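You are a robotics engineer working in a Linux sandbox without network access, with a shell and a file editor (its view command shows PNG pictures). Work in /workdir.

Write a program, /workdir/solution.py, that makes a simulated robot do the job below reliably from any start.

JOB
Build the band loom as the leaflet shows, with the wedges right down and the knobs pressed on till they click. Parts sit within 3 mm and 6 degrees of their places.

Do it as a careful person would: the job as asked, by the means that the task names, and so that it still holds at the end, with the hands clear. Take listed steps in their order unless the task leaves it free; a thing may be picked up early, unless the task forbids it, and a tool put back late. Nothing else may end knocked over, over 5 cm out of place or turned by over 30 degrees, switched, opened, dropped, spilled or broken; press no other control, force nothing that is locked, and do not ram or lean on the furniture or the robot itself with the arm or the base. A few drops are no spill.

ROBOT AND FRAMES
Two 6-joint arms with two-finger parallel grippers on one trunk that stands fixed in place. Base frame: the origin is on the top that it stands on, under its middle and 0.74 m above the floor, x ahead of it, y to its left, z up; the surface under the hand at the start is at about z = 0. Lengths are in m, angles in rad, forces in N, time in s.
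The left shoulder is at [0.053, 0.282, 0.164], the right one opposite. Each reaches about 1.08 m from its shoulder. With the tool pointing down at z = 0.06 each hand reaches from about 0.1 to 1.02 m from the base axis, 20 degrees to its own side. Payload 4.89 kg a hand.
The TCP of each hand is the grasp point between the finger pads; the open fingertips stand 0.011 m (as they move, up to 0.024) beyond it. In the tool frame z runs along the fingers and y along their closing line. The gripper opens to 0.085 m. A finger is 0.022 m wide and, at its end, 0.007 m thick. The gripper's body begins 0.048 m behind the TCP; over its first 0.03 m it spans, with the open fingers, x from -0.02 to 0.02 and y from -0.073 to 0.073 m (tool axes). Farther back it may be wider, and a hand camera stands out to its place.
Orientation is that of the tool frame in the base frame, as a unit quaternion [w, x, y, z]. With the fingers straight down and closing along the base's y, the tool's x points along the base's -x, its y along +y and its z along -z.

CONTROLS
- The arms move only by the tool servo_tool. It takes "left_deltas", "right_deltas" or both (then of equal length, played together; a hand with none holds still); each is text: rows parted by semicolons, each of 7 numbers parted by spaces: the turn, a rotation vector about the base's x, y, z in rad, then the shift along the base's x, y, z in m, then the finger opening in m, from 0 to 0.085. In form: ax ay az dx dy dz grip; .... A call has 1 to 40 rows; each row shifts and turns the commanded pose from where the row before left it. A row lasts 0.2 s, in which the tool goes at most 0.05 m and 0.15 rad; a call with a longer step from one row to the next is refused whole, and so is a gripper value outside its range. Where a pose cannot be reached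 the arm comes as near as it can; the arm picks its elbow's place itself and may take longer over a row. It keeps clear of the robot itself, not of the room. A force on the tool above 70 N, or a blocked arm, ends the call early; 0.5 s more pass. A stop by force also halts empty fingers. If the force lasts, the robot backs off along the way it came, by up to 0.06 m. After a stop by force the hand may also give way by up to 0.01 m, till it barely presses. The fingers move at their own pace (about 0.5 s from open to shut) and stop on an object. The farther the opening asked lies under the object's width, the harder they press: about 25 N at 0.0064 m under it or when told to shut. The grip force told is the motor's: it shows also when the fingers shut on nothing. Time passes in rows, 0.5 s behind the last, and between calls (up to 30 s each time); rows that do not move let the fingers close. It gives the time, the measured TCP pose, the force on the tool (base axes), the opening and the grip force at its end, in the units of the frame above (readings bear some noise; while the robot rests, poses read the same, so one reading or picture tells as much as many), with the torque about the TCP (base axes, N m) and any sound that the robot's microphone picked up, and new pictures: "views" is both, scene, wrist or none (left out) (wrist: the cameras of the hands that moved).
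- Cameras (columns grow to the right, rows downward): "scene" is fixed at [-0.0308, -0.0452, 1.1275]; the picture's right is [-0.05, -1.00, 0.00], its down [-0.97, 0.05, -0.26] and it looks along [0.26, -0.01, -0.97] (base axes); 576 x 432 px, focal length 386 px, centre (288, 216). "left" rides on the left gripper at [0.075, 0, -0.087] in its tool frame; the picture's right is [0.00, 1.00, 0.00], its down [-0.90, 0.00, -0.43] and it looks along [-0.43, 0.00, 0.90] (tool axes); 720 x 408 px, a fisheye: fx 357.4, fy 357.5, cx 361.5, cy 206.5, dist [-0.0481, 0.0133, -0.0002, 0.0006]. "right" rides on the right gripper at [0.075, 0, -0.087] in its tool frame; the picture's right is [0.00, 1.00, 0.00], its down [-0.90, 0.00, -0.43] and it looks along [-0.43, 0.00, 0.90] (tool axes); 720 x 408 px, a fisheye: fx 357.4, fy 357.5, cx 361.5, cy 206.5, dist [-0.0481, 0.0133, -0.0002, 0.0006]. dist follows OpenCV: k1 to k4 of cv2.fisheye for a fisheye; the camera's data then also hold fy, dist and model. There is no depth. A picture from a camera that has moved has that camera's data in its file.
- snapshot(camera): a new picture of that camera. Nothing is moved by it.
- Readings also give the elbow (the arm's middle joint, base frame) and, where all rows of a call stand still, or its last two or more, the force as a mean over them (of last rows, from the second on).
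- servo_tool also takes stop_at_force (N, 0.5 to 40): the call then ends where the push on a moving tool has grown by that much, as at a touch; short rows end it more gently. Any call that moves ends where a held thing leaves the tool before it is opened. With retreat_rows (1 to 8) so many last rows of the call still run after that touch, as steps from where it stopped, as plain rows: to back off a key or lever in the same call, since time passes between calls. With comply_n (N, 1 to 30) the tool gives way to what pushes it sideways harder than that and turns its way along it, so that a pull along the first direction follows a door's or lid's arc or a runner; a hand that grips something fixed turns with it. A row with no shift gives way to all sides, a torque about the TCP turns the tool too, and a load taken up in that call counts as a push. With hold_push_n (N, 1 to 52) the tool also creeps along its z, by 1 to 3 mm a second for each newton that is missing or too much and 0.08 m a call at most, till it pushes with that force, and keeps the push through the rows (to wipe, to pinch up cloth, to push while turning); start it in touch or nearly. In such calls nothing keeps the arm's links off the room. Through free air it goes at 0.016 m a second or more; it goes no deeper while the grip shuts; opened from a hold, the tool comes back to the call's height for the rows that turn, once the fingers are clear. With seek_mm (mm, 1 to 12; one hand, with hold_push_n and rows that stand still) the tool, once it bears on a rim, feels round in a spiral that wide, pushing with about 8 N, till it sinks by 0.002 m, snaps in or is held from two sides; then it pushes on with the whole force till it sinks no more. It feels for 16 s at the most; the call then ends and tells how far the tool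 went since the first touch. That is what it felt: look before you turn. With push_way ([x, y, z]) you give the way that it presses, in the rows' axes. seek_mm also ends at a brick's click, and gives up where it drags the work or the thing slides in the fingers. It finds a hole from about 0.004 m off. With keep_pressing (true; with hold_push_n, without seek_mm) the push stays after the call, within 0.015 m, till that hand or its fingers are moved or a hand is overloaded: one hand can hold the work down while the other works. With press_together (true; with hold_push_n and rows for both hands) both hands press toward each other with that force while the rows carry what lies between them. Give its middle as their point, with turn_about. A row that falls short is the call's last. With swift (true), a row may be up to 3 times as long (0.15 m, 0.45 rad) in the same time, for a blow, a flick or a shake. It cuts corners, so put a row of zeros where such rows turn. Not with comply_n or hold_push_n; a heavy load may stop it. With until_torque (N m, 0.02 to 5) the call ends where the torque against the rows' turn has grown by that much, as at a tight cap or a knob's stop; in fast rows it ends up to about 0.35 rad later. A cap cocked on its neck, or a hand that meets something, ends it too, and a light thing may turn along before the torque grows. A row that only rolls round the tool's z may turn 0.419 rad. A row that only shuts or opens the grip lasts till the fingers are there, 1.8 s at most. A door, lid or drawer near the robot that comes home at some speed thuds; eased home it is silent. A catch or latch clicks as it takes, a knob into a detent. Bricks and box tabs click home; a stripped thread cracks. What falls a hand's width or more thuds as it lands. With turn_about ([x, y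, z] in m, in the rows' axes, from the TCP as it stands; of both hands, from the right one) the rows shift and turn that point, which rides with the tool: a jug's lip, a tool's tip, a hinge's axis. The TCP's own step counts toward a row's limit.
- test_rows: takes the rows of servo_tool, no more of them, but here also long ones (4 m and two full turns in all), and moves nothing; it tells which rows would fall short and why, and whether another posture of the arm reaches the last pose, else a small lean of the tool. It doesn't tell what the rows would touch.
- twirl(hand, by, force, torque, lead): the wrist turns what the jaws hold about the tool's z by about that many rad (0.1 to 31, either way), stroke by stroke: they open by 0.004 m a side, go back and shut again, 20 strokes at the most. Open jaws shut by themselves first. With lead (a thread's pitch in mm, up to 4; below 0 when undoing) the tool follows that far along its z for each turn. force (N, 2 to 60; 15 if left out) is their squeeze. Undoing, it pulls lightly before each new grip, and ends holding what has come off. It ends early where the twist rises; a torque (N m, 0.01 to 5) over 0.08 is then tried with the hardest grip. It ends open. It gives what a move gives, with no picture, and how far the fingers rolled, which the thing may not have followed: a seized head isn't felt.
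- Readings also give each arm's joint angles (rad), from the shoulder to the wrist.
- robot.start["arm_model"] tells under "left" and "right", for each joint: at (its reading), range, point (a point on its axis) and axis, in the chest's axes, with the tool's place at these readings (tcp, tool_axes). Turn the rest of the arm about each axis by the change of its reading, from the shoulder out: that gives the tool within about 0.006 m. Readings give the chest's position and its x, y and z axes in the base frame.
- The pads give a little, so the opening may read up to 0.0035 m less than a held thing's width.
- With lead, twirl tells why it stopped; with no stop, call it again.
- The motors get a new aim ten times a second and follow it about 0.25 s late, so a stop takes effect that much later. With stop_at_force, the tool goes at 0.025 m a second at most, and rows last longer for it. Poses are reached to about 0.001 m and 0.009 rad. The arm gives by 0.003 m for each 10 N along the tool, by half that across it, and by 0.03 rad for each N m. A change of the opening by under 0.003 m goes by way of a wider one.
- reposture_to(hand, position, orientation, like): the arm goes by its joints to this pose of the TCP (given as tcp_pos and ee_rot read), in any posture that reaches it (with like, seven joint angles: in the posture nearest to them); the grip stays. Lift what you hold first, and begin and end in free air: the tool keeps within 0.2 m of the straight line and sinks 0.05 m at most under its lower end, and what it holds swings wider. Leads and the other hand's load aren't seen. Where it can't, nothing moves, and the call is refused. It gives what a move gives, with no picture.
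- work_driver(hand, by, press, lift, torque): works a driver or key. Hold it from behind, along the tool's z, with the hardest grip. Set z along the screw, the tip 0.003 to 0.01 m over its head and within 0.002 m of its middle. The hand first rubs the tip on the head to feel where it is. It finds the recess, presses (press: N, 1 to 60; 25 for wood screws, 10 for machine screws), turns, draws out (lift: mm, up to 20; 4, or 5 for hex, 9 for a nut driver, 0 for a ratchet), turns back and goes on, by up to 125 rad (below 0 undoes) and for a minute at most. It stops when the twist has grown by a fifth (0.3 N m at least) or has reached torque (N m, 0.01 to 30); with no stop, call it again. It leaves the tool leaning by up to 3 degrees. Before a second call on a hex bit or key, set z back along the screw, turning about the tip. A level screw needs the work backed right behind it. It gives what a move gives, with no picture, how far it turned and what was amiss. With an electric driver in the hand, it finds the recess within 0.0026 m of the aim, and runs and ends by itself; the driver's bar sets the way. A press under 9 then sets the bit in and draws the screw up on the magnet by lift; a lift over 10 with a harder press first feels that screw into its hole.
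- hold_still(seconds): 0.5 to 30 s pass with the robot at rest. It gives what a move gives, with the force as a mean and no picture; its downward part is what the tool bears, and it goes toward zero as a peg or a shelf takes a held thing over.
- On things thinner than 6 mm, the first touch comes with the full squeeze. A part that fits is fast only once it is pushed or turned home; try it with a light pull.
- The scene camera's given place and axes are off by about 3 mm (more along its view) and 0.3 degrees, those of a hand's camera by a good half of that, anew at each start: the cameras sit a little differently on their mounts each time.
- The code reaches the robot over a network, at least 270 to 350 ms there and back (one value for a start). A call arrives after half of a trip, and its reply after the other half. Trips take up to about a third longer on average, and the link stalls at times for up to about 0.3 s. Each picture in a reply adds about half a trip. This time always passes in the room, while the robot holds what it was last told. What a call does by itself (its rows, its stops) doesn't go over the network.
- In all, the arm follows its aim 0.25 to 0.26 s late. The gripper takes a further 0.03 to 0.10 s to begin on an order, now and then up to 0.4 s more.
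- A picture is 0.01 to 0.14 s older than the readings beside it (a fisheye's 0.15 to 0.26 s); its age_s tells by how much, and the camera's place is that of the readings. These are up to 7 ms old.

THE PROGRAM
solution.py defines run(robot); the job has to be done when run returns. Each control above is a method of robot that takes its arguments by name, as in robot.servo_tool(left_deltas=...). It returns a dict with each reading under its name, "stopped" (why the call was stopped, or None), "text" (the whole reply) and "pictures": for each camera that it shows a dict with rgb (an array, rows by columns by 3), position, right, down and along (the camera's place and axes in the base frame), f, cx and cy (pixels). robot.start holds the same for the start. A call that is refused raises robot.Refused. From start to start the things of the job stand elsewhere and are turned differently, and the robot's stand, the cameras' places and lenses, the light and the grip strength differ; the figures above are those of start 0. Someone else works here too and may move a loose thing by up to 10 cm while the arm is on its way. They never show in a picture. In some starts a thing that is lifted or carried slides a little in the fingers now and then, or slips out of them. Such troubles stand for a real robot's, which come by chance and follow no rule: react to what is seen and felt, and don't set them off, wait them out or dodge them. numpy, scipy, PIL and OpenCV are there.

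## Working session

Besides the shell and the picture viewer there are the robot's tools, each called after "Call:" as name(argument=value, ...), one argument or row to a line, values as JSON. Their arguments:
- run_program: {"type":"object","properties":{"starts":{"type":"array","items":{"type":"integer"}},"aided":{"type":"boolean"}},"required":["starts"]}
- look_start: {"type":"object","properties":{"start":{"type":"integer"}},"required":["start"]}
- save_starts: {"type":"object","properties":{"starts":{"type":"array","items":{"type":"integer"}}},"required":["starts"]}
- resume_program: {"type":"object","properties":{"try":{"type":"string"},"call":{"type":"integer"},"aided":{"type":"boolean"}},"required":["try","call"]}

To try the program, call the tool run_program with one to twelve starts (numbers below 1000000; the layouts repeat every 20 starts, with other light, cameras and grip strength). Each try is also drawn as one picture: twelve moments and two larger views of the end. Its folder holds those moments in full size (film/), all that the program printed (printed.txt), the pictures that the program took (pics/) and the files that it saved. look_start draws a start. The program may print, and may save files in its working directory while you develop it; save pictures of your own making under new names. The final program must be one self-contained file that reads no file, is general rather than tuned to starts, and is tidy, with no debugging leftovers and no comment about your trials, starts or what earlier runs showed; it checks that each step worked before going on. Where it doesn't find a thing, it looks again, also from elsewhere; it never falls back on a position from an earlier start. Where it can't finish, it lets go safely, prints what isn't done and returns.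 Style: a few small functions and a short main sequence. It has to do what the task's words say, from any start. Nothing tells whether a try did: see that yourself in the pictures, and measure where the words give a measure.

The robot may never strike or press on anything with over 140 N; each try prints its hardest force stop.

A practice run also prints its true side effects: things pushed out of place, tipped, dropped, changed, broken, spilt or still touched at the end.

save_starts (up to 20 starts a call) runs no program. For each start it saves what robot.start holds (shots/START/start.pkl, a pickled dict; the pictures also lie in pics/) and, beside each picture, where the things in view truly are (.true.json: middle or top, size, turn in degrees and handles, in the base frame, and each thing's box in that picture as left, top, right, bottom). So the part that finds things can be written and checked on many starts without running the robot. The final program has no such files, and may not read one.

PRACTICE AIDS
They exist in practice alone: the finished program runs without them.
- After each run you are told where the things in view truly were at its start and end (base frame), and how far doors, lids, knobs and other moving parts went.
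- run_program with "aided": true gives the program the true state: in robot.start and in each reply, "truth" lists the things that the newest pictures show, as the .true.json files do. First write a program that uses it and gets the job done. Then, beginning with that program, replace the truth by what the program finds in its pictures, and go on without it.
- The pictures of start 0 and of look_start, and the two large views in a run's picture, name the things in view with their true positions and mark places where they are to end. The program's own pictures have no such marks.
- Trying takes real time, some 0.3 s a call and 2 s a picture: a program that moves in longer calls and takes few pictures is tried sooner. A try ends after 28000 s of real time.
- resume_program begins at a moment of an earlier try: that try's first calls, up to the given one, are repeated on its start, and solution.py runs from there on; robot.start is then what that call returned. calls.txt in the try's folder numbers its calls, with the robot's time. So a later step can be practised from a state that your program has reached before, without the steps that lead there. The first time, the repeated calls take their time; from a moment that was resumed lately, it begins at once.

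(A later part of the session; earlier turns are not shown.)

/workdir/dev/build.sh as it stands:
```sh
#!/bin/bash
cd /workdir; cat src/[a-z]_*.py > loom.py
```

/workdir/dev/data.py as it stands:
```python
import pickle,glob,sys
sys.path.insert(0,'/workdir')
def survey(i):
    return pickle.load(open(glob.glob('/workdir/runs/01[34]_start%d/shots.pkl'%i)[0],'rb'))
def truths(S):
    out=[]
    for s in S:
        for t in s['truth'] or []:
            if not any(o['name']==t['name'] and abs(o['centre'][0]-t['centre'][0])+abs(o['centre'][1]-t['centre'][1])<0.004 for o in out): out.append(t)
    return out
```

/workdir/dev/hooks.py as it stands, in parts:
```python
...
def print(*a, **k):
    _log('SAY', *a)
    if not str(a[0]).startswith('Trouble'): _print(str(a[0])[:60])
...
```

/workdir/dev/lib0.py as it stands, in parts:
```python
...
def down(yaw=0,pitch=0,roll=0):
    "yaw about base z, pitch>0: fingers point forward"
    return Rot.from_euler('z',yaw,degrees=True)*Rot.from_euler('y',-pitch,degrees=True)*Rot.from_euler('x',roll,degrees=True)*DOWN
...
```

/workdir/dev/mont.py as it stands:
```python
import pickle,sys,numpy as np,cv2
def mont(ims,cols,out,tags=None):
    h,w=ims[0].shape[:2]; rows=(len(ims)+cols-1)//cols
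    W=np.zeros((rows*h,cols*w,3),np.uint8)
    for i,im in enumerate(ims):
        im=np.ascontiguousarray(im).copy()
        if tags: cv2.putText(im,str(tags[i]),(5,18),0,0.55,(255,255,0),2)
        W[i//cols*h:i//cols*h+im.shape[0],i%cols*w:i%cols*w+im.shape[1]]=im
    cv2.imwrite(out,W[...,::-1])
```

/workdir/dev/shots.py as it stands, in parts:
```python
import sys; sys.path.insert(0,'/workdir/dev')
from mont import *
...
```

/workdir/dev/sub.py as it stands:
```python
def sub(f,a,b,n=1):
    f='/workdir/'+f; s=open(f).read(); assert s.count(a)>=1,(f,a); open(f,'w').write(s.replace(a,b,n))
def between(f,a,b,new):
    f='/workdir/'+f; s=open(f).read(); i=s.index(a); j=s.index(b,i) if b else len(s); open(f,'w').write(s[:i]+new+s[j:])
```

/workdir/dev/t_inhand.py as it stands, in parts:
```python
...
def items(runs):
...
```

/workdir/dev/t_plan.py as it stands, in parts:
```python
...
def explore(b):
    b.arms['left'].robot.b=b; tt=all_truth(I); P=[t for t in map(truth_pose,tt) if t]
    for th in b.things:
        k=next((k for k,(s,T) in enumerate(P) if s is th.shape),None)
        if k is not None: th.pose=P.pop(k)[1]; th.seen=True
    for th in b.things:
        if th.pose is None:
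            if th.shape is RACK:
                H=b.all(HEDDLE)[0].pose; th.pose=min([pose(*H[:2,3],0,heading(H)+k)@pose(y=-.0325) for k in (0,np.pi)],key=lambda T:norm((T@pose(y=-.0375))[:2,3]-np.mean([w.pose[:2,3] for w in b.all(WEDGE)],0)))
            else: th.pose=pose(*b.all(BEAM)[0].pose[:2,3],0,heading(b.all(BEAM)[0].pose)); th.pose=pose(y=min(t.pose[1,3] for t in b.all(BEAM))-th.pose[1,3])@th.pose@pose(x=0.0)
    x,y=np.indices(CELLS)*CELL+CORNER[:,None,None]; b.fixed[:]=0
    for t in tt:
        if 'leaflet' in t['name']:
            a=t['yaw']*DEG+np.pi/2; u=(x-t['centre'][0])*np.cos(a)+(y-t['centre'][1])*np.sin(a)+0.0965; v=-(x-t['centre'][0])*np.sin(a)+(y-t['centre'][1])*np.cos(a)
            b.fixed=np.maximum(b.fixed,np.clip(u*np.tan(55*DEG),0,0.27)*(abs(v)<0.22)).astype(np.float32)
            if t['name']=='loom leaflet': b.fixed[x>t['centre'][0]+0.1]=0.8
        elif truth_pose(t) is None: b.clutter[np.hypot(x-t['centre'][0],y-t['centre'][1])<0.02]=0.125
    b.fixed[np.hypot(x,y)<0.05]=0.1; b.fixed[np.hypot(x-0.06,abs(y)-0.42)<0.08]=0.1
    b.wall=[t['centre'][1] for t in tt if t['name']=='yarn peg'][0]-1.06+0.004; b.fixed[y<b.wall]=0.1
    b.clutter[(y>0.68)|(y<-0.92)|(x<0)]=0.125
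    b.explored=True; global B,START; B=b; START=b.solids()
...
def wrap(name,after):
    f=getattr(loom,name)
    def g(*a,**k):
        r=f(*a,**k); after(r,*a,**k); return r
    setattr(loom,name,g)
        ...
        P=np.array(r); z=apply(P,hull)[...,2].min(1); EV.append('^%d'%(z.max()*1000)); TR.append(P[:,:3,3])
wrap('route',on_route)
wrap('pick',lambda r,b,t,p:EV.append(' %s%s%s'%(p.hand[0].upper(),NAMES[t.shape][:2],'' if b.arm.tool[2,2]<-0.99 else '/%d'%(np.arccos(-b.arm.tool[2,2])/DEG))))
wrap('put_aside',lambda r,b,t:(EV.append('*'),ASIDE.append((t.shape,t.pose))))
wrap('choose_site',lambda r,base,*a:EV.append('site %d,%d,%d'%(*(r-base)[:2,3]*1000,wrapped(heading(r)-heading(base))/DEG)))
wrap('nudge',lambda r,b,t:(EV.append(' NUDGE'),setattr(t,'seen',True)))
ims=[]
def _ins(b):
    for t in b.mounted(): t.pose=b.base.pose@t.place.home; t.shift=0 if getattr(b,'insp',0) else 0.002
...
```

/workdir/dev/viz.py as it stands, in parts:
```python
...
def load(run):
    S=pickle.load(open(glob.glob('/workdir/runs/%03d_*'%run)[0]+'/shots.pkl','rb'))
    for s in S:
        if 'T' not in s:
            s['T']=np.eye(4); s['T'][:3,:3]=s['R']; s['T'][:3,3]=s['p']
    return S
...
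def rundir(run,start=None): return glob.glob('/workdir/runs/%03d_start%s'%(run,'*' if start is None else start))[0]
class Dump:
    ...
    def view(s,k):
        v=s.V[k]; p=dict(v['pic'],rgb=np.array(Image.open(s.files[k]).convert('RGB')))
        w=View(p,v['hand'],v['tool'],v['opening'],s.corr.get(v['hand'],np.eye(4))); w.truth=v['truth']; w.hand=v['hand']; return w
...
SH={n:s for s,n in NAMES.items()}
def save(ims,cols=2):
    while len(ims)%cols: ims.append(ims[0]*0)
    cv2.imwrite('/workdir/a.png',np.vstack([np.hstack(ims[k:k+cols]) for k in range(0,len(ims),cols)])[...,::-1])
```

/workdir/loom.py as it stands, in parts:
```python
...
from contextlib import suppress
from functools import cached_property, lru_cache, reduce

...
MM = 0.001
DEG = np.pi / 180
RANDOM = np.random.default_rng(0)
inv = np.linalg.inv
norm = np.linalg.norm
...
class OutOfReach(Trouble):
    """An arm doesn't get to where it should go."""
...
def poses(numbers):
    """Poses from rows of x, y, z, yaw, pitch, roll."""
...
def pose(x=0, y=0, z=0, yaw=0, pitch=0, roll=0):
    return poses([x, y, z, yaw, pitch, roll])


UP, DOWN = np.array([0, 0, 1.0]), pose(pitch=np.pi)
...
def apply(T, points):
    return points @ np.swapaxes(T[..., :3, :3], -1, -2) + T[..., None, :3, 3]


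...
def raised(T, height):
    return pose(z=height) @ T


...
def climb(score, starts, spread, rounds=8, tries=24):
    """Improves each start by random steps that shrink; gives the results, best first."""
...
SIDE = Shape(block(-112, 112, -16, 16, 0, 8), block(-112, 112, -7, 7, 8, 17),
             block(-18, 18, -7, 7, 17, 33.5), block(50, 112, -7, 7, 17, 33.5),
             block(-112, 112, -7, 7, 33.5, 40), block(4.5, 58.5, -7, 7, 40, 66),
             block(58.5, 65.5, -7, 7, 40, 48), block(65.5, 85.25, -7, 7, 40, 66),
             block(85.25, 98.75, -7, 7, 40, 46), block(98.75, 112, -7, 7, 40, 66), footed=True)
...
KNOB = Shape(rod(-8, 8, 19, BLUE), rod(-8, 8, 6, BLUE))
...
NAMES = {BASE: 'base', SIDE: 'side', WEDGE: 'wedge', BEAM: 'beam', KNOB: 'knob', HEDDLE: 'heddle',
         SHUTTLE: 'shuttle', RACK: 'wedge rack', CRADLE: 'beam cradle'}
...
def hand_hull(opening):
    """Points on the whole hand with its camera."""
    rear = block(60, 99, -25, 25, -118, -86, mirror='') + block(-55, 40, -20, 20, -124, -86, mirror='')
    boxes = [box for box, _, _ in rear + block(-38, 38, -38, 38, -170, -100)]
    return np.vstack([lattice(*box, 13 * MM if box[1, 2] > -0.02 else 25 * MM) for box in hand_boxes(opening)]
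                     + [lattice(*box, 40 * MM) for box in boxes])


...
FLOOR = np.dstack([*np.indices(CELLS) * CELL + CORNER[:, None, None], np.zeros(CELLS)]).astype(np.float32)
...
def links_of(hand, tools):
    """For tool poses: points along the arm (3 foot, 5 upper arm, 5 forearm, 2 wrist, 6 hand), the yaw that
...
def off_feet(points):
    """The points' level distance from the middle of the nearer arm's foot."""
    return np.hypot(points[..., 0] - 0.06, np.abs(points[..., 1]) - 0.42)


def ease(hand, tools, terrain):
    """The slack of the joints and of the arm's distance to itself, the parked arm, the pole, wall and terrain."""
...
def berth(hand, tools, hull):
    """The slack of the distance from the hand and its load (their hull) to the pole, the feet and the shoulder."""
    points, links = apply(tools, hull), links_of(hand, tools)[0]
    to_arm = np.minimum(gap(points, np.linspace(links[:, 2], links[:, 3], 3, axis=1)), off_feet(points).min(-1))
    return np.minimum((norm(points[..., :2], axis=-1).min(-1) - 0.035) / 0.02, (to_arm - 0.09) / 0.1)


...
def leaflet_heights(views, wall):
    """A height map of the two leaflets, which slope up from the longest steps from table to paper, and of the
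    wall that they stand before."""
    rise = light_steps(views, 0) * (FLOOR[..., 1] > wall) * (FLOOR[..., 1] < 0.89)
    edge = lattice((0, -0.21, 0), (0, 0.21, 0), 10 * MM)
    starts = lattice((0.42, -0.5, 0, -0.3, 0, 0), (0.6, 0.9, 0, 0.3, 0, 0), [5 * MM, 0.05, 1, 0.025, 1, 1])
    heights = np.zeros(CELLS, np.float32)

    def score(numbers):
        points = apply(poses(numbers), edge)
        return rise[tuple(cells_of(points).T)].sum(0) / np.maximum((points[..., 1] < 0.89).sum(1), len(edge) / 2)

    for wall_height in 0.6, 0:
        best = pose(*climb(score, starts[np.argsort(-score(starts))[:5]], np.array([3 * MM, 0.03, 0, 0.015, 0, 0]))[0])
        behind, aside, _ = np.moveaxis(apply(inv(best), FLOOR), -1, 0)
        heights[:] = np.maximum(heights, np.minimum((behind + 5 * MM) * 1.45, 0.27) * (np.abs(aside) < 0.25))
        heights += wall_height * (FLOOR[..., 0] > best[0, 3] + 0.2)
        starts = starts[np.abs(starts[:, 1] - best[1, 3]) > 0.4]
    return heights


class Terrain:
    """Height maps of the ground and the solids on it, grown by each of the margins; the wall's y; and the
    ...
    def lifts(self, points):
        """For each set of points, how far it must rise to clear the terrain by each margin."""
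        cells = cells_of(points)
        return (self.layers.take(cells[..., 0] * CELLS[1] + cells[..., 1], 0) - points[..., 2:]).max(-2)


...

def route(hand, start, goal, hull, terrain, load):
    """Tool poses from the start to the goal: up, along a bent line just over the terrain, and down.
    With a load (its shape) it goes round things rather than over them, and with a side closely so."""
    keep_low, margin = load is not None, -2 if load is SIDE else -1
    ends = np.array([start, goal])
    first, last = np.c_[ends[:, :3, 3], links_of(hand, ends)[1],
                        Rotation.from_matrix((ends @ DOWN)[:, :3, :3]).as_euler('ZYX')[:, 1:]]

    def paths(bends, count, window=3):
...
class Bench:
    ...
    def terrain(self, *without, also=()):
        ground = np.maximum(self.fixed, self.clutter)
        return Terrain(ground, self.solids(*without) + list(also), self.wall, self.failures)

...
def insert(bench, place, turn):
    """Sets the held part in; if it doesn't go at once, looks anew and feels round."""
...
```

```bash
cd /workdir; p(){ awk -v a=$2 -v b=$3 '{c=substr($1,2)+0} c>=a&&c<=b' runs/036_start$1/log.txt | grep -v "fit#.*locate" | cut -c1-135; }; p 253 197 208; echo; p 255 226 234; echo; n=$(grep "heddle does not" runs/036_start244/log.txt | tr -dc '0-9'); p 244 $((n-16)) $((n+10))
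```

```text
[197]     grip 53 -> 53.1
[198] PICK knob left at 420 97 8 lean 45 cost 8.2 t=540 cpu=58
[200]     fit#60 take knob v53 q0.67 n116 d -0.0 1.0 0.4 / 0.1 0.0 -0.0 err -1 0 0
[202]     push 40 left -0.1 f -0.1 -0.3 -0.3
[203]     grip 0 -> 39.9
[204]   insert 93 92 52
[205]     fit#61 hand knob v54 q0.53 n95 d 1.6 -0.2 0.5 / -0.0 -0.1 0.1 err -1 1 0
[205]     fit#62 loom_f loom v54 q0.52 n561 d -0.9 0.7 0.5 / 0.0 0.0 -0.0 err -1 1 1
[205]     fit#63 notch side v54 q0.08 n3 d 0.0 -0.0 0.0 / 0.0 0.0 -0.0 err -1 1 -0
[205]     fit#64 notch side v54 q0.56 n248 d 0.4 0.2 0.0 / 0.0 0.0 0.1 err -1 1 -0
[206]     bring -3.1 -1.0 -1.0 0.1 0.7 0.0
[207]     push 9 left -0.3 f -0.6 0.7 -0.2
[208]     fit#65 catche loom v55 q0.53 n565 d 0.2 -0.3 0.5 / 0.0 0.0 0.0 err -1 1 1
[208]     catches True

[228]     fit#68 take heddle v61 q0.61 n110 d 1.3 -2.1 0.0 / 0.0 0.0 -2.5 err 0 -1 0
[230]     push 40 left -2.2 f -0.3 0.2 -0.1
[231]     grip 0 -> 11.9
[232]   insert 0 0 40
[233]     fit#69 loom_f loom v62 q0.53 n832 d -0.2 1.0 0.1 / 0.0 0.0 -0.0 err 0 -2 0
[233]     fit#70 notch side v62 q0.37 n190 d 0.1 0.1 -0.0 / 0.0 0.0 -0.0 err 0 -2 -0
[233]     fit#71 notch side v62 q0.65 n315 d 0.2 -0.1 0.0 / 0.0 0.0 0.0 err 1 -1 -0
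[234]     bring -4.2 -1.6 1.0 0.8 -0.2 1.4

[213]     wiggle 2.2 -> z 52.2 f 0.7 -0.4 2.8
[214]       ! stopped in row 3 (left hand): the force on the tool changed  []
[214]     push 15 left 15.2 f 1.7 -0.5 1.3
[215]     wiggle -2.2 -> z 51.9 f 0.4 2.4 4.4
[216]       ! stopped in row 4 (left hand): the force on the tool changed  []
[216]     push 15 left 15.0 f 0.3 -0.2 0.5
[217]     bring -2.0 0.4 -3.3 -0.2 0.5 0.9
[218]     fit#70 hand heddle v57 q0.42 n38 d 1.9 -0.2 -0.6 / -0.0 -1.0 0.0 err -1 5 -3
[218]     fit#71 loom_f loom v57 q0.58 n524 d 0.9 -1.2 -0.1 / 0.0 0.0 -0.1 err -1 1 0
[218]     fit#72 notch side v57 q0.63 n239 d -0.2 -0.0 0.0 / 0.0 0.0 0.0 err -1 1 -0
[218]     fit#73 notch side v57 q0.14 n26 d -0.0 -0.1 0.0 / 0.0 0.0 0.0 err -1 2 -0
[219]     bring 3.2 0.2 -5.8 -0.2 0.1 0.3
[220]       ! stopped in row 12 (left hand): the force on the tool changed []
[220]     push 34 left 14.4 f 0.0 0.0 -0.5
[221]     wiggle 0.0 -> z 51.1 f -0.4 1.4 4.5
[222]       ! stopped in row 4 (left hand): the force on the tool changed  []
[222]     push 14 left 14.1 f 1.2 -0.5 0.5
[223]     wiggle 2.2 -> z 50.8 f 0.6 0.0 3.4
[224]       ! stopped in row 3 (left hand): the force on the tool changed  []
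[224]     push 14 left 13.9 f 0.4 -1.4 -0.1
[225]     wiggle -2.2 -> z 50.2 f -0.5 3.4 4.2
[226]       ! stopped in row 3 (left hand): the force on the tool changed  []
[226]     push 13 left 13.2 f 0.3 0.4 0.8
[227]     grip 32 -> 31.9
[229]     fit#74 mount loom v58 q0.61 n492 d 1.2 -0.7 0.3 / 0.0 0.0 -0.2 err -1 1 0
[229]     fit#75 sits heddle v58 q0.42 n88 d -1.0 -0.4 13.1 / -0.0 -0.2 -0.1 err -2 4 -1
[229]   seat heddle False -1.0 -0.4 13.1 / 0.2
[229] SAY Trouble: the heddle does not sit in its place.
[237]   search heddle q0.44 n1145 at 281 8 54 err -1 0 -0
[237]   seat heddle False 2.3 -0.6 13.8 / 9.8
[237] PICK heddle left at 281 8 54 lean 9 cost 0.3 t=634 cpu=77
[239]     fit#77 take heddle v63 q0.70 n108 d 0.7 -0.6 -0.1 / 0.0 0.0 0.1 err -2 -1 -0
```

```bash
cd /workdir; rm -f a.png; OMP_NUM_THREADS=1 python - <<'E'
import sys; sys.path.insert(0,'dev')
from viz import *
np.set_printoptions(precision=3,suppress=True)
D=Dump(rundir(36,253)); last=None
for k,v in enumerate(D.V):
    for t in v['truth'] or []:
        if t['name']=='loom leaflet':
            c=(tuple(t['centre']),t['yaw'],t.get('size'))
            if c!=last: print(k,v['call'],c); last=c
for k in (52,53,54):
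    T=D.V[k]['tool']; print(k,D.V[k]['hand'],T[:3,3],'z',T[:3,2],'x',T[:3,0]); print(links_of(D.V[k]['hand'],T[None])[0][0,11:17].round(3).tolist())
g=cv2.imread(rundir(36,253)+'/ground.png')[50:458,150:870]
save([D.view(53).picture['rgb'],g],2)
E
```

```text
10 27 ((0.598, -0.065, 0.133), -87.0, [0.42, 0.193, 0.265])
54 205 ((0.602, -0.066, 0.133), -86.0, [0.42, 0.193, 0.265])
52 left [0.439 0.064 0.075] z [-0.002  0.006 -1.   ] x [-0.141 -0.99  -0.005]
[[0.35, 0.263, 0.382], [0.416, 0.228, 0.317], [0.352, 0.11, 0.317], [0.44, 0.063, 0.317], [0.44, 0.063, 0.235], [0.431, 0.004, 0.175]]
53 left [0.424 0.103 0.076] z [-0.407 -0.581 -0.705] x [ 0.409  0.575 -0.709]
[[0.378, 0.391, 0.362], [0.445, 0.385, 0.291], [0.433, 0.252, 0.291], [0.522, 0.244, 0.246], [0.489, 0.196, 0.188], [0.489, 0.196, 0.104]]
54 left [ 0.436 -0.016  0.057] z [-0.529  0.529 -0.664] x [-0.742  0.092  0.665]
[[0.523, 0.058, 0.331], [0.595, 0.002, 0.292], [0.512, -0.103, 0.292], [0.565, -0.144, 0.218], [0.521, -0.101, 0.163], [0.445, -0.064, 0.163]]
```

View /workdir/a.png

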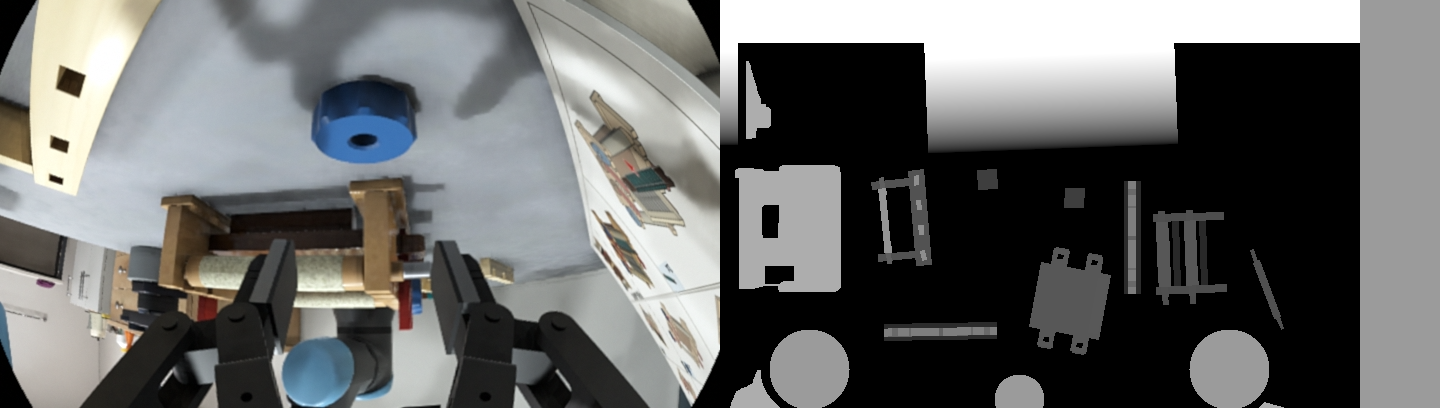

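```bash
cd /workdir; cat > dev/tmp_l.py <<'E'
from viz import *
np.set_printoptions(precision=3,suppress=True)
D=Dump(rundir(36,253))
L=pose(0.598,-0.065,0,3*DEG)@pose(-0.0965); n=L[:3,:3]@np.array([-np.sin(54*DEG),0,np.cos(54*DEG)])
behind,aside,_=np.moveaxis(apply(inv(L),FLOOR),-1,0); H=np.float32(np.maximum(0,np.minimum((behind+5*MM)*1.45,0.27)*(np.abs(aside)<0.25)))
f=D.F[61]; ter=Terrain(H,[(SH[a],T) for a,T in f['others']],-0.68)
start=raised(D.V[53]['tool'],-0.05); goal=D.V[54]['tool']; off=inv(goal)@f['T']
hull=np.vstack([hand_hull(0.039),apply(off,KNOB.outline)])
for k in range(8):
    r=np.array([start]+route('left',start,goal,hull,ter,KNOB)); P=links_of('left',r)[0]
    d=(P[:,11:16]-L[:3,3])@n+(np.abs(apply(inv(L),P[:,11:16])[...,1])>0.24); h=apply(r,hull); dh=(h-L[:3,3])@n+(np.abs(apply(inv(L),h)[...,1])>0.21)
    print(len(r),(d.min(0)*1000).round(),d.argmin(0),'hull',round(dh.min()*1000),'ease',ease('left',r,ter).min().round(2),'end',(d[-1]*1000).round())
E
cd dev; OMP_NUM_THREADS=1 python tmp_l.py
```

```text
15 [171.  94. 165.  80.  81.] [14 14 14 14 14] hull 13 ease -0.03 end [171.  94. 165.  80.  81.]
15 [171.  94. 165.  80.  81.] [14 14 14 14 14] hull 13 ease -0.03 end [171.  94. 165.  80.  81.]
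15 [171.  94. 165.  80.  81.] [14 14 14 14 14] hull 13 ease -0.03 end [171.  94. 165.  80.  81.]
15 [171.  94. 165.  80.  81.] [14 14 14 14 14] hull 13 ease -0.03 end [171.  94. 165.  80.  81.]
16 [171.  94. 165.  80.  81.] [15 15 15 15 15] hull 13 ease -0.03 end [171.  94. 165.  80.  81.]
15 [171.  94. 165.  80.  81.] [14 14 14 14 14] hull 13 ease -0.03 end [171.  94. 165.  80.  81.]
15 [171.  94. 165.  80.  81.] [14 14 14 14 14] hull 13 ease -0.03 end [171.  94. 165.  80.  81.]
15 [171.  94. 165.  80.  81.] [14 14 14 14 14] hull 13 ease -0.03 end [171.  94. 165.  80.  81.]
```

```bash
cd /workdir; sed -i 's/np.sin(a)+0.0965;/np.sin(a)+0.0965+0.010;/; s/np.tan(55\*DEG),0,0.27)\*(abs(v)<0.22)/1.45,0,0.27)*(abs(v)<0.25)/' dev/t_plan.py
(OMP_NUM_THREADS=1 timeout 550 python dev/t_plan.py 7 4 13 16 0 1 2 3 5 6 > o1.txt 2>&1 &) ; OMP_NUM_THREADS=1 timeout 550 python dev/t_plan.py 8 9 10 11 12 14 15 17 18 19 > o2.txt 2>&1; sleep 20; cat o1.txt o2.txt | grep -v "^The loom is built" | sed -E 's/\^[0-9]+//g; s/\[NEAR[^]]*\]//g; s/ [LR]we//g; s/ [LR]be//g' | cut -c1-170
```

```text
7 site -34,-7,-4 Rba Rsi Lsi/19 Rkn/44 Rkn* Lkn/44 Lhe Rsh/39* Rsh Rkn Rkn Lsh Lhe | 184 calls 1556 rows 30s
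4 site 0,0,0 Rkn/44* Rsi Lsi/20/45 Rkn/45 Lkn/44 Lhe/20 Rsh/40 Rkn Rkn Lsh Lhe | 169 calls 1375 rows 28s
13 site 70,47,24 Rba Rkn/45* Rsi Lsi/20/20 Rkn Rkn/45 Lhe Rsh/39* Rsh Lkn Rkn Rsh Rhe | 186 calls 1610 rows 27s
16 site 0,0,0 Rkn/45* Rkn/45* Lsi Rsi Rkn Rkn Lhe Rsh/19* Rsh Rkn Lkn Lsh Rhe | 189 calls 1807 rows 32s
0 site -4,32,-1 Rba Rsi Lsi/20/20 Rkn* Rkn/44 Lkn* Lkn/45* Lkn Lhe Rsh/19* Rsh Rkn Rkn Rsh Rhe | 200 calls 1694 rows 34s
Trouble: no way was found for the right arm.
nch.survey(0.03).values(), [])), [bench.base] + bench.loose())
                 ~~~~~~^^^^^^^^^^^^^^^^^^^^^^^^^^^^^^^^^^^^^^
  File "/workdir/loom.py", line 496, in __init__
    pixels = view.project(self.points)
             ^^^^^^^^^^^^
AttributeError: 'NoneType' object has no attribute 'project'

1 site 0,0,0 Rkn/45* Rsi Lsi | 100 calls 1007 rows 26s
2 site 12,4,-12 Lba Lsi Rsi/20 Lkn/45* Lkn Rkn/44* Rkn Lhe Rsh/20 Lkn Rkn Lsh Rhe | 192 calls 1812 rows 35s
3 site 35,-35,-12 Rba Lkn/44* Rsi Lsi/19 Lkn Lkn/44* Lkn Lhe Rsh Lkn Lkn Lsh Rhe | 187 calls 1645 rows 34s
5 site 85,-13,-1 Rba Rsi Rsi/19 Rkn/44 Rkn/44 Lhe Rsh Lkn Rkn Rsh Rhe | 171 calls 1494 rows 27s
6 site 0,0,0 Rsi Rsi/19 Rkn* Rkn/45 Lkn* Lkn/44* Lkn Lhe Rsh Rkn Rkn Rsh Rhe | 185 calls 1609 rows 33s
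8 site -1,79,86 Rkn/44* Rba Lkn/45* Rsi/19 Rsi/19/19 Rkn Rkn Rhe Rsh Rkn Rkn Rsh Rhe | 184 calls 1605 rows 29s
9 site 2,20,25 Lba Lsi Rsi/19/19 Rkn/44 Rkn* Rkn/45 Lhe Rsh Lkn Lkn Rsh Rhe | 180 calls 1613 rows 27s
10 site 0,0,0 Rkn/45* Rsi Lsi Rkn Lkn/44* Lkn Lhe/20 Rsh/19* Rsh Lkn Rkn Lsh Lhe | 190 calls 1794 rows 30s
11 site 26,8,15 Rba Lkn/45* Rkn/45* Rsi Lsi/19/19 Rkn Lkn Lhe Rsh/19* Rsh Lkn Rkn Lsh Rhe | 198 calls 2001 rows 31s
12 site 35,19,-15 Lba Lsi Lsi/19 Rkn/45 Rkn/44* Lkn Lhe Rsh Lkn Rkn Rsh Lhe | 178 calls 1528 rows 27s
14 site 56,7,-117 Rkn* Rba Rkn* Rsi Rsi/19/19/19*/20 Rkn/44 Rkn/45 Rhe Rsh Rkn Rkn Rsh Rhe | 188 calls 1586 rows 29s
15 site -20,-23,-5 Lba Rsi Lsi Rkn/45 Lkn* Lkn/45 Lhe Rsh/19 Rkn Rkn Lsh Lhe | 178 calls 1444 rows 31s
17 site 0,0,0 Rkn/44* Lkn/45* Lsi Lsi/19 Rkn Lkn Lhe Lsh/19* Rsh Rkn Rkn Lsh Lhe | 185 calls 1626 rows 35s
18 site 51,-31,2 Lba Lsi Lsi Rkn/44* Rkn Rkn/44* Lkn Lhe/19 Lsh/19 Lkn Lkn Lsh Lhe | 184 calls 1665 rows 34s
19 site 6,32,24 Lba Lsi Rsi/19/19 Lkn/45 Rkn* Rkn/45 Lhe/20 Rsh/20* Rsh Lkn Lkn Rsh Rhe | 188 calls 1587 rows 29s
```

```bash
cd /workdir; python - <<'E'
import sys; sys.path.insert(0,'/workdir/dev')
from sub import *
sub('dev/t_plan.py',"wrap('route',on_route)","""wrap('route',on_route)
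_rt=loom.route
def rt(*a):
    try: return _rt(*a)
    except OutOfReach:
        pickle.dump((*a[:5],NAMES.get(a[5])),open('/tmp/noway%d.pkl'%I,'wb')); raise
loom.route=rt""")
E
OMP_NUM_THREADS=1 timeout 550 python dev/t_plan.py 7 4 13 16 0 1 2>&1 | tail -1 | cut -c1-200; ls /tmp/noway*; cat > dev/tmp_r.py <<'E'
import sys,pickle; sys.path[:0]=['/workdir']
from loom import *
import loom
np.set_printoptions(precision=2,suppress=True,linewidth=160)
hand,start,goal,hull,ter,n=pickle.load(open(sys.argv[1],'rb')); load={v:k for k,v in NAMES.items()}.get(n)
print(hand,n,start[:3,3],start[:3,2],goal[:3,3],goal[:3,2],links_of(hand,np.array([start,goal]))[1:],ease(hand,np.array([start,goal]),ter))
_e=loom.ease; L=[]
def e(h,t,te): r=_e(h,t,te); L.append((t,r)); return r
loom.ease=e
for k in range(8):
    try: route(hand,start,goal,hull,ter,load); ok=1
    except OutOfReach: ok=0
    t,r=L[-1]; i=r.argmin(); print(ok,i,len(r),'ease %.2f joints %.2f berth %.2f'%(r[i],links_of(hand,t)[2].min(),berth(hand,t,hull).min()),t[i,:3,3],links_of(hand,t)[0][i,12:15].ravel())
E
OMP_NUM_THREADS=1 python dev/tmp_r.py /tmp/noway1.pkl
```

```text
1 site 0,0,0 Rkn/45^83* Rsi^10 Lsi^10 Lwe^82 Lwe^82 Lwe^84 Lwe^107 Rbe^88 Rbe^55 | 100 calls 1007 rows 22s
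/tmp/noway1.pkl
right beam [ 0.37 -0.27  0.04] [ 0.  0. -1.] [0.21 0.05 0.1 ] [ 0.  0. -1.] (array([-0.33,  1.48]), array([0.78, 2.99])) [0.78 1.55]
1 38 67 ease 0.78 joints 0.78 berth 0.98 [ 0.27 -0.18  0.07] [ 0.23 -0.34  0.32  0.18 -0.22  0.32  0.27 -0.18  0.32]
1 41 79 ease 0.43 joints 0.43 berth 0.61 [ 0.24 -0.2   0.07] [ 0.2  -0.36  0.31  0.15 -0.24  0.31  0.24 -0.2   0.31]
1 0 61 ease 0.99 joints 0.99 berth 1.20 [ 0.37 -0.27  0.07] [ 0.27 -0.41  0.31  0.27 -0.28  0.31  0.37 -0.27  0.31]
1 19 61 ease 0.80 joints 0.80 berth 1.01 [ 0.32 -0.24  0.07] [ 0.25 -0.39  0.31  0.22 -0.25  0.31  0.32 -0.24  0.31]
1 49 70 ease 0.44 joints 0.53 berth 0.83 [ 0.22 -0.15  0.11] [ 0.21 -0.32  0.35  0.14 -0.2   0.35  0.22 -0.15  0.35]
1 36 67 ease 0.58 joints 0.58 berth 0.78 [ 0.3  -0.24  0.07] [ 0.23 -0.39  0.31  0.2  -0.26  0.31  0.3  -0.24  0.31]
1 47 67 ease 0.78 joints 0.83 berth 1.04 [ 0.22 -0.11  0.13] [ 0.23 -0.28  0.37  0.14 -0.17  0.37  0.22 -0.11  0.37]
1 18 64 ease 0.83 joints 0.83 berth 1.03 [ 0.35 -0.27  0.07] [ 0.25 -0.41  0.31  0.25 -0.28  0.31  0.35 -0.27  0.31]
```

```bash
cd /workdir; sed -i 's/for k in range(8):/for k in range(150):/; s/i=r.argmin(); print(/i=r.argmin(); (not ok or min(r[i],berth(hand,t,hull).min())<0) and print(/' dev/tmp_r.py; time OMP_NUM_THREADS=1 python dev/tmp_r.py /tmp/noway1.pkl; OMP_NUM_THREADS=1 timeout 550 python dev/t_plan.py 7 4 13 16 0 1 2>&1 | tail -12 | cut -c1-200
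```

```text
right beam [ 0.37 -0.27  0.04] [ 0.  0. -1.] [0.21 0.05 0.1 ] [ 0.  0. -1.] (array([-0.33,  1.48]), array([0.78, 2.99])) [0.78 1.55]
1 43 70 ease -0.29 joints 0.55 berth 0.74 [ 0.2  -0.14  0.13] [ 0.21 -0.31  0.37  0.12 -0.2   0.37  0.2  -0.14  0.37]
1 56 76 ease -0.28 joints 0.38 berth 0.63 [ 0.21 -0.16  0.13] [ 0.2  -0.32  0.37  0.13 -0.21  0.37  0.21 -0.16  0.37]
0 57 76 ease -0.32 joints 0.25 berth 0.40 [ 0.2  -0.14  0.13] [ 0.2  -0.31  0.37  0.12 -0.2   0.37  0.2  -0.14  0.37]
1 46 67 ease -0.03 joints 0.40 berth 0.58 [ 0.21 -0.14  0.13] [ 0.21 -0.31  0.37  0.13 -0.2   0.37  0.21 -0.14  0.37]
1 49 70 ease -0.02 joints 0.53 berth 0.81 [ 0.22 -0.15  0.13] [ 0.21 -0.31  0.37  0.13 -0.2   0.37  0.22 -0.15  0.37]
1 54 73 ease -0.10 joints 0.19 berth 0.44 [ 0.2  -0.15  0.11] [ 0.2  -0.32  0.35  0.12 -0.21  0.35  0.2  -0.15  0.35]
1 56 76 ease -0.09 joints 0.62 berth 0.91 [ 0.15 -0.09  0.13] [ 0.19 -0.25  0.37  0.09 -0.17  0.37  0.15 -0.09  0.37]
0 49 70 ease -0.40 joints 0.44 berth 0.64 [ 0.2  -0.14  0.13] [ 0.2  -0.31  0.37  0.12 -0.2   0.37  0.2  -0.14  0.37]
0 54 73 ease -0.37 joints 0.29 berth 0.47 [ 0.21 -0.15  0.13] [ 0.2  -0.32  0.37  0.12 -0.21  0.37  0.21 -0.15  0.37]
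1 51 73 ease -0.12 joints 0.31 berth 0.50 [ 0.21 -0.15  0.13] [ 0.21 -0.32  0.37  0.13 -0.21  0.37  0.21 -0.15  0.37]
16 site 0,0,0 Rkn/45^65* Rkn/45^78* Lsi^40 Rsi^9 Lwe^84 Lwe^84 Lwe^83 Lwe^84 Lbe^93 Lbe^109 Rkn^77 Rkn^107 Lhe^111 Rsh/19^44* Rsh^109 Rkn Lkn Lsh Rhe | 189 calls 1807 rows 29s
The loom is built.
0 site -4,32,-1 Rba Rsi^9 Lsi^12 Lwe^82 Lwe^84 Lwe^85 Lwe^85 Rbe/20^87 Rbe/20^107 Rkn^28* Rkn/44^72 Lkn^82* Lkn/45^28* Lkn^84 Lhe^109 Rsh/19^27* Rsh^143 Rkn Rkn Rsh Rhe | 200 calls 1694 rows 35s
Trouble: no way was found for the right arm.
nch.survey(0.03).values(), [])), [bench.base] + bench.loose())
                 ~~~~~~^^^^^^^^^^^^^^^^^^^^^^^^^^^^^^^^^^^^^^
  File "/workdir/loom.py", line 496, in __init__
    pixels = view.project(self.points)
             ^^^^^^^^^^^^
AttributeError: 'NoneType' object has no attribute 'project'

1 site 0,0,0 Rkn/45^83* Rsi^10 Lsi^10 Lwe^82 Lwe^82 Lwe^84 Lwe^107 Rbe^88 Rbe^55 | 100 calls 1007 rows 24s
real	2m1.439s
user	1m47.899s
sys	0m13.504s
```

```bash
cd /workdir; sed -n 1,30p src/a_geometry.py; python - <<'E'
import sys; sys.path.insert(0,'/workdir/dev')
from sub import *
sub('src/f_reach.py','(behind + 5 * MM) * 1.45','(behind + 9 * MM) * 1.45')
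between('src/f_reach.py','def route(',None,'''def bent_paths(hand, ends, hull, terrain, margin, bends, count, window=3):
    """For each bend, tool poses between the ends and just over the terrain, their slack, and the way's length."""
    first, last = np.c_[ends[:, :3, 3], links_of(hand, ends)[1],
                        Rotation.from_matrix((ends @ DOWN)[:, :3, :3]).as_euler('ZYX')[:, 1:]]
    share = np.linspace(0, 1, count)[:, None]
    numbers = first + share * (last - first) + np.zeros((len(bends), 1, 1))
    numbers[..., :4] += np.sin(np.pi * share * [1, 2]) @ bends.reshape(-1, 2, 4)
    tools = poses(numbers) @ DOWN
    points = apply(tools, hull)
    over = points + (off_feet(points) < 0.1)[..., None] * UP  # the way leads round the arms' feet, not over them
    lift = np.maximum(terrain.lifts(over)[..., margin], 8 * MM - points[..., 2].min(-1))
    height = tools[..., 2, 3] + maximum_filter1d(np.maximum(lift, 0), window)
    tools[..., 2, 3] = np.minimum(np.maximum.accumulate(height, 1), np.maximum.accumulate(height[:, ::-1], 1)[:, ::-1])
    flat = tools.reshape(-1, 4, 4)
    slack = np.minimum(ease(hand, flat, terrain), berth(hand, flat, hull)).reshape(height.shape)
    return tools, slack, norm(np.diff(numbers, axis=1) * [1, 1, 1, 0.1, 0, 0], axis=-1).sum(1)


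def route(hand, start, goal, hull, terrain, load):
    """Tool poses from the start to the goal: up, along a bent line just over the terrain, and down.
    With a load (its shape) it goes round things rather than over them, and with a side closely so."""
    paths = partial(bent_paths, hand, np.array([start, goal]), hull, terrain, -2 if load is SIDE else -1)
    spread, stride = np.array([0.05, 0.05, 0.01, 0.3, 0.02, 0.02, 0, 0.2]), 3 if load else 5

    def score(bends):
        tools, slack, length = paths(bends, 24)
        return 20 * np.minimum(slack - 0.15, 0).mean(1) - length - (30 if load else 1) * tools[..., 2, 3].mean(1)

    for allowance in 0.1, 0.2, 0.3:
        bend = np.zeros((1, 8))
        if load or paths(bend, 40)[1].min() < 0:
            starts = RANDOM.normal(size=(120, 8)) * spread * np.linspace(0, 2, 120)[:, None]
            bend = climb(score, starts[np.argsort(-score(starts))[:3]], spread / 2, rounds=6, tries=16)[:1]
        tools, slack, _ = paths(bend, stride * int(paths(bend, 24)[2][0] / (stride * 0.007) + 1) + 1, 2 * stride + 1)
        if slack.min() > min(0, *slack[0, [0, -1]]) - allowance:
            return [*tools[0, ::stride], goal]
    raise OutOfReach(f'no way was found for the {hand} arm')


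''')
sub('src/a_geometry.py','lru_cache, reduce','lru_cache, partial, reduce')
E
bash dev/build.sh; awk 'length>120' loom.py; python dev/unused.py
(OMP_NUM_THREADS=1 timeout 550 python dev/t_plan.py 7 4 13 16 0 1 2 3 5 6 > o1.txt 2>&1 &) ; OMP_NUM_THREADS=1 timeout 550 python dev/t_plan.py 8 9 10 11 12 14 15 17 18 19 > o2.txt 2>&1; sleep 20;  cat o1.txt o2.txt | grep -oE "^[0-9]+|\[NEAR[^]]*\]|\[WALL[^]]*\]|Trouble.*|Error.*|[0-9]+s$" | tr '\n' ' '; cat o1.txt o2.txt | grep -c "is built"
```

```text
"""Builds the band loom of the leaflet: sides, wedges, beams, knobs, heddle, shuttle.

The hand cameras find every part by fitting a model of it to their pictures. Each part is then
picked, carried low, looked at again in the hand, set in with a force stop and checked.
Lengths are in m (models in mm), angles in rad unless said otherwise; poses are 4 x 4 matrices.
"""
import copy
import itertools
from collections import namedtuple
from contextlib import suppress
from functools import cached_property, lru_cache, reduce

import cv2
import numpy as np
from scipy.ndimage import maximum_filter1d
from scipy.spatial.transform import Rotation

MM = 0.001
DEG = np.pi / 180
RANDOM = np.random.default_rng(0)
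inv = np.linalg.inv
norm = np.linalg.norm


class Trouble(Exception):
    """A step didn't work."""


class OutOfReach(Trouble):
    """An arm doesn't get to where it should go."""
once: run
7 [NEAR own side 97 (98) at 4/72 z74] [NEAR own shuttle 89 (89) at 0/88 z26] 27s 4 [NEAR own shuttle 83 (83) at 4/108 z33] 25s 13 28s 16 32s 0 37s 1 32s 2 29s 3 30s 5 24s 6 34s 8 27s 9 24s 10 [NEAR own heddle 88 (108) at 4/100 z128] 30s 11 31s 12 27s 14 30s 15 28s 17 30s 18 30s 19 31s 20
```

```bash
cd /workdir; bash dev/build.sh; cp loom.py solution.py; cp loom.py dev/final_v2.py; md5sum solution.py; wc -l solution.py; python -c "import solution"; rm -rf runs/035_*/pics
```

```text
66b951fff82f766616f2bc0ed5dbaa0e  solution.py
1835 solution.py
```

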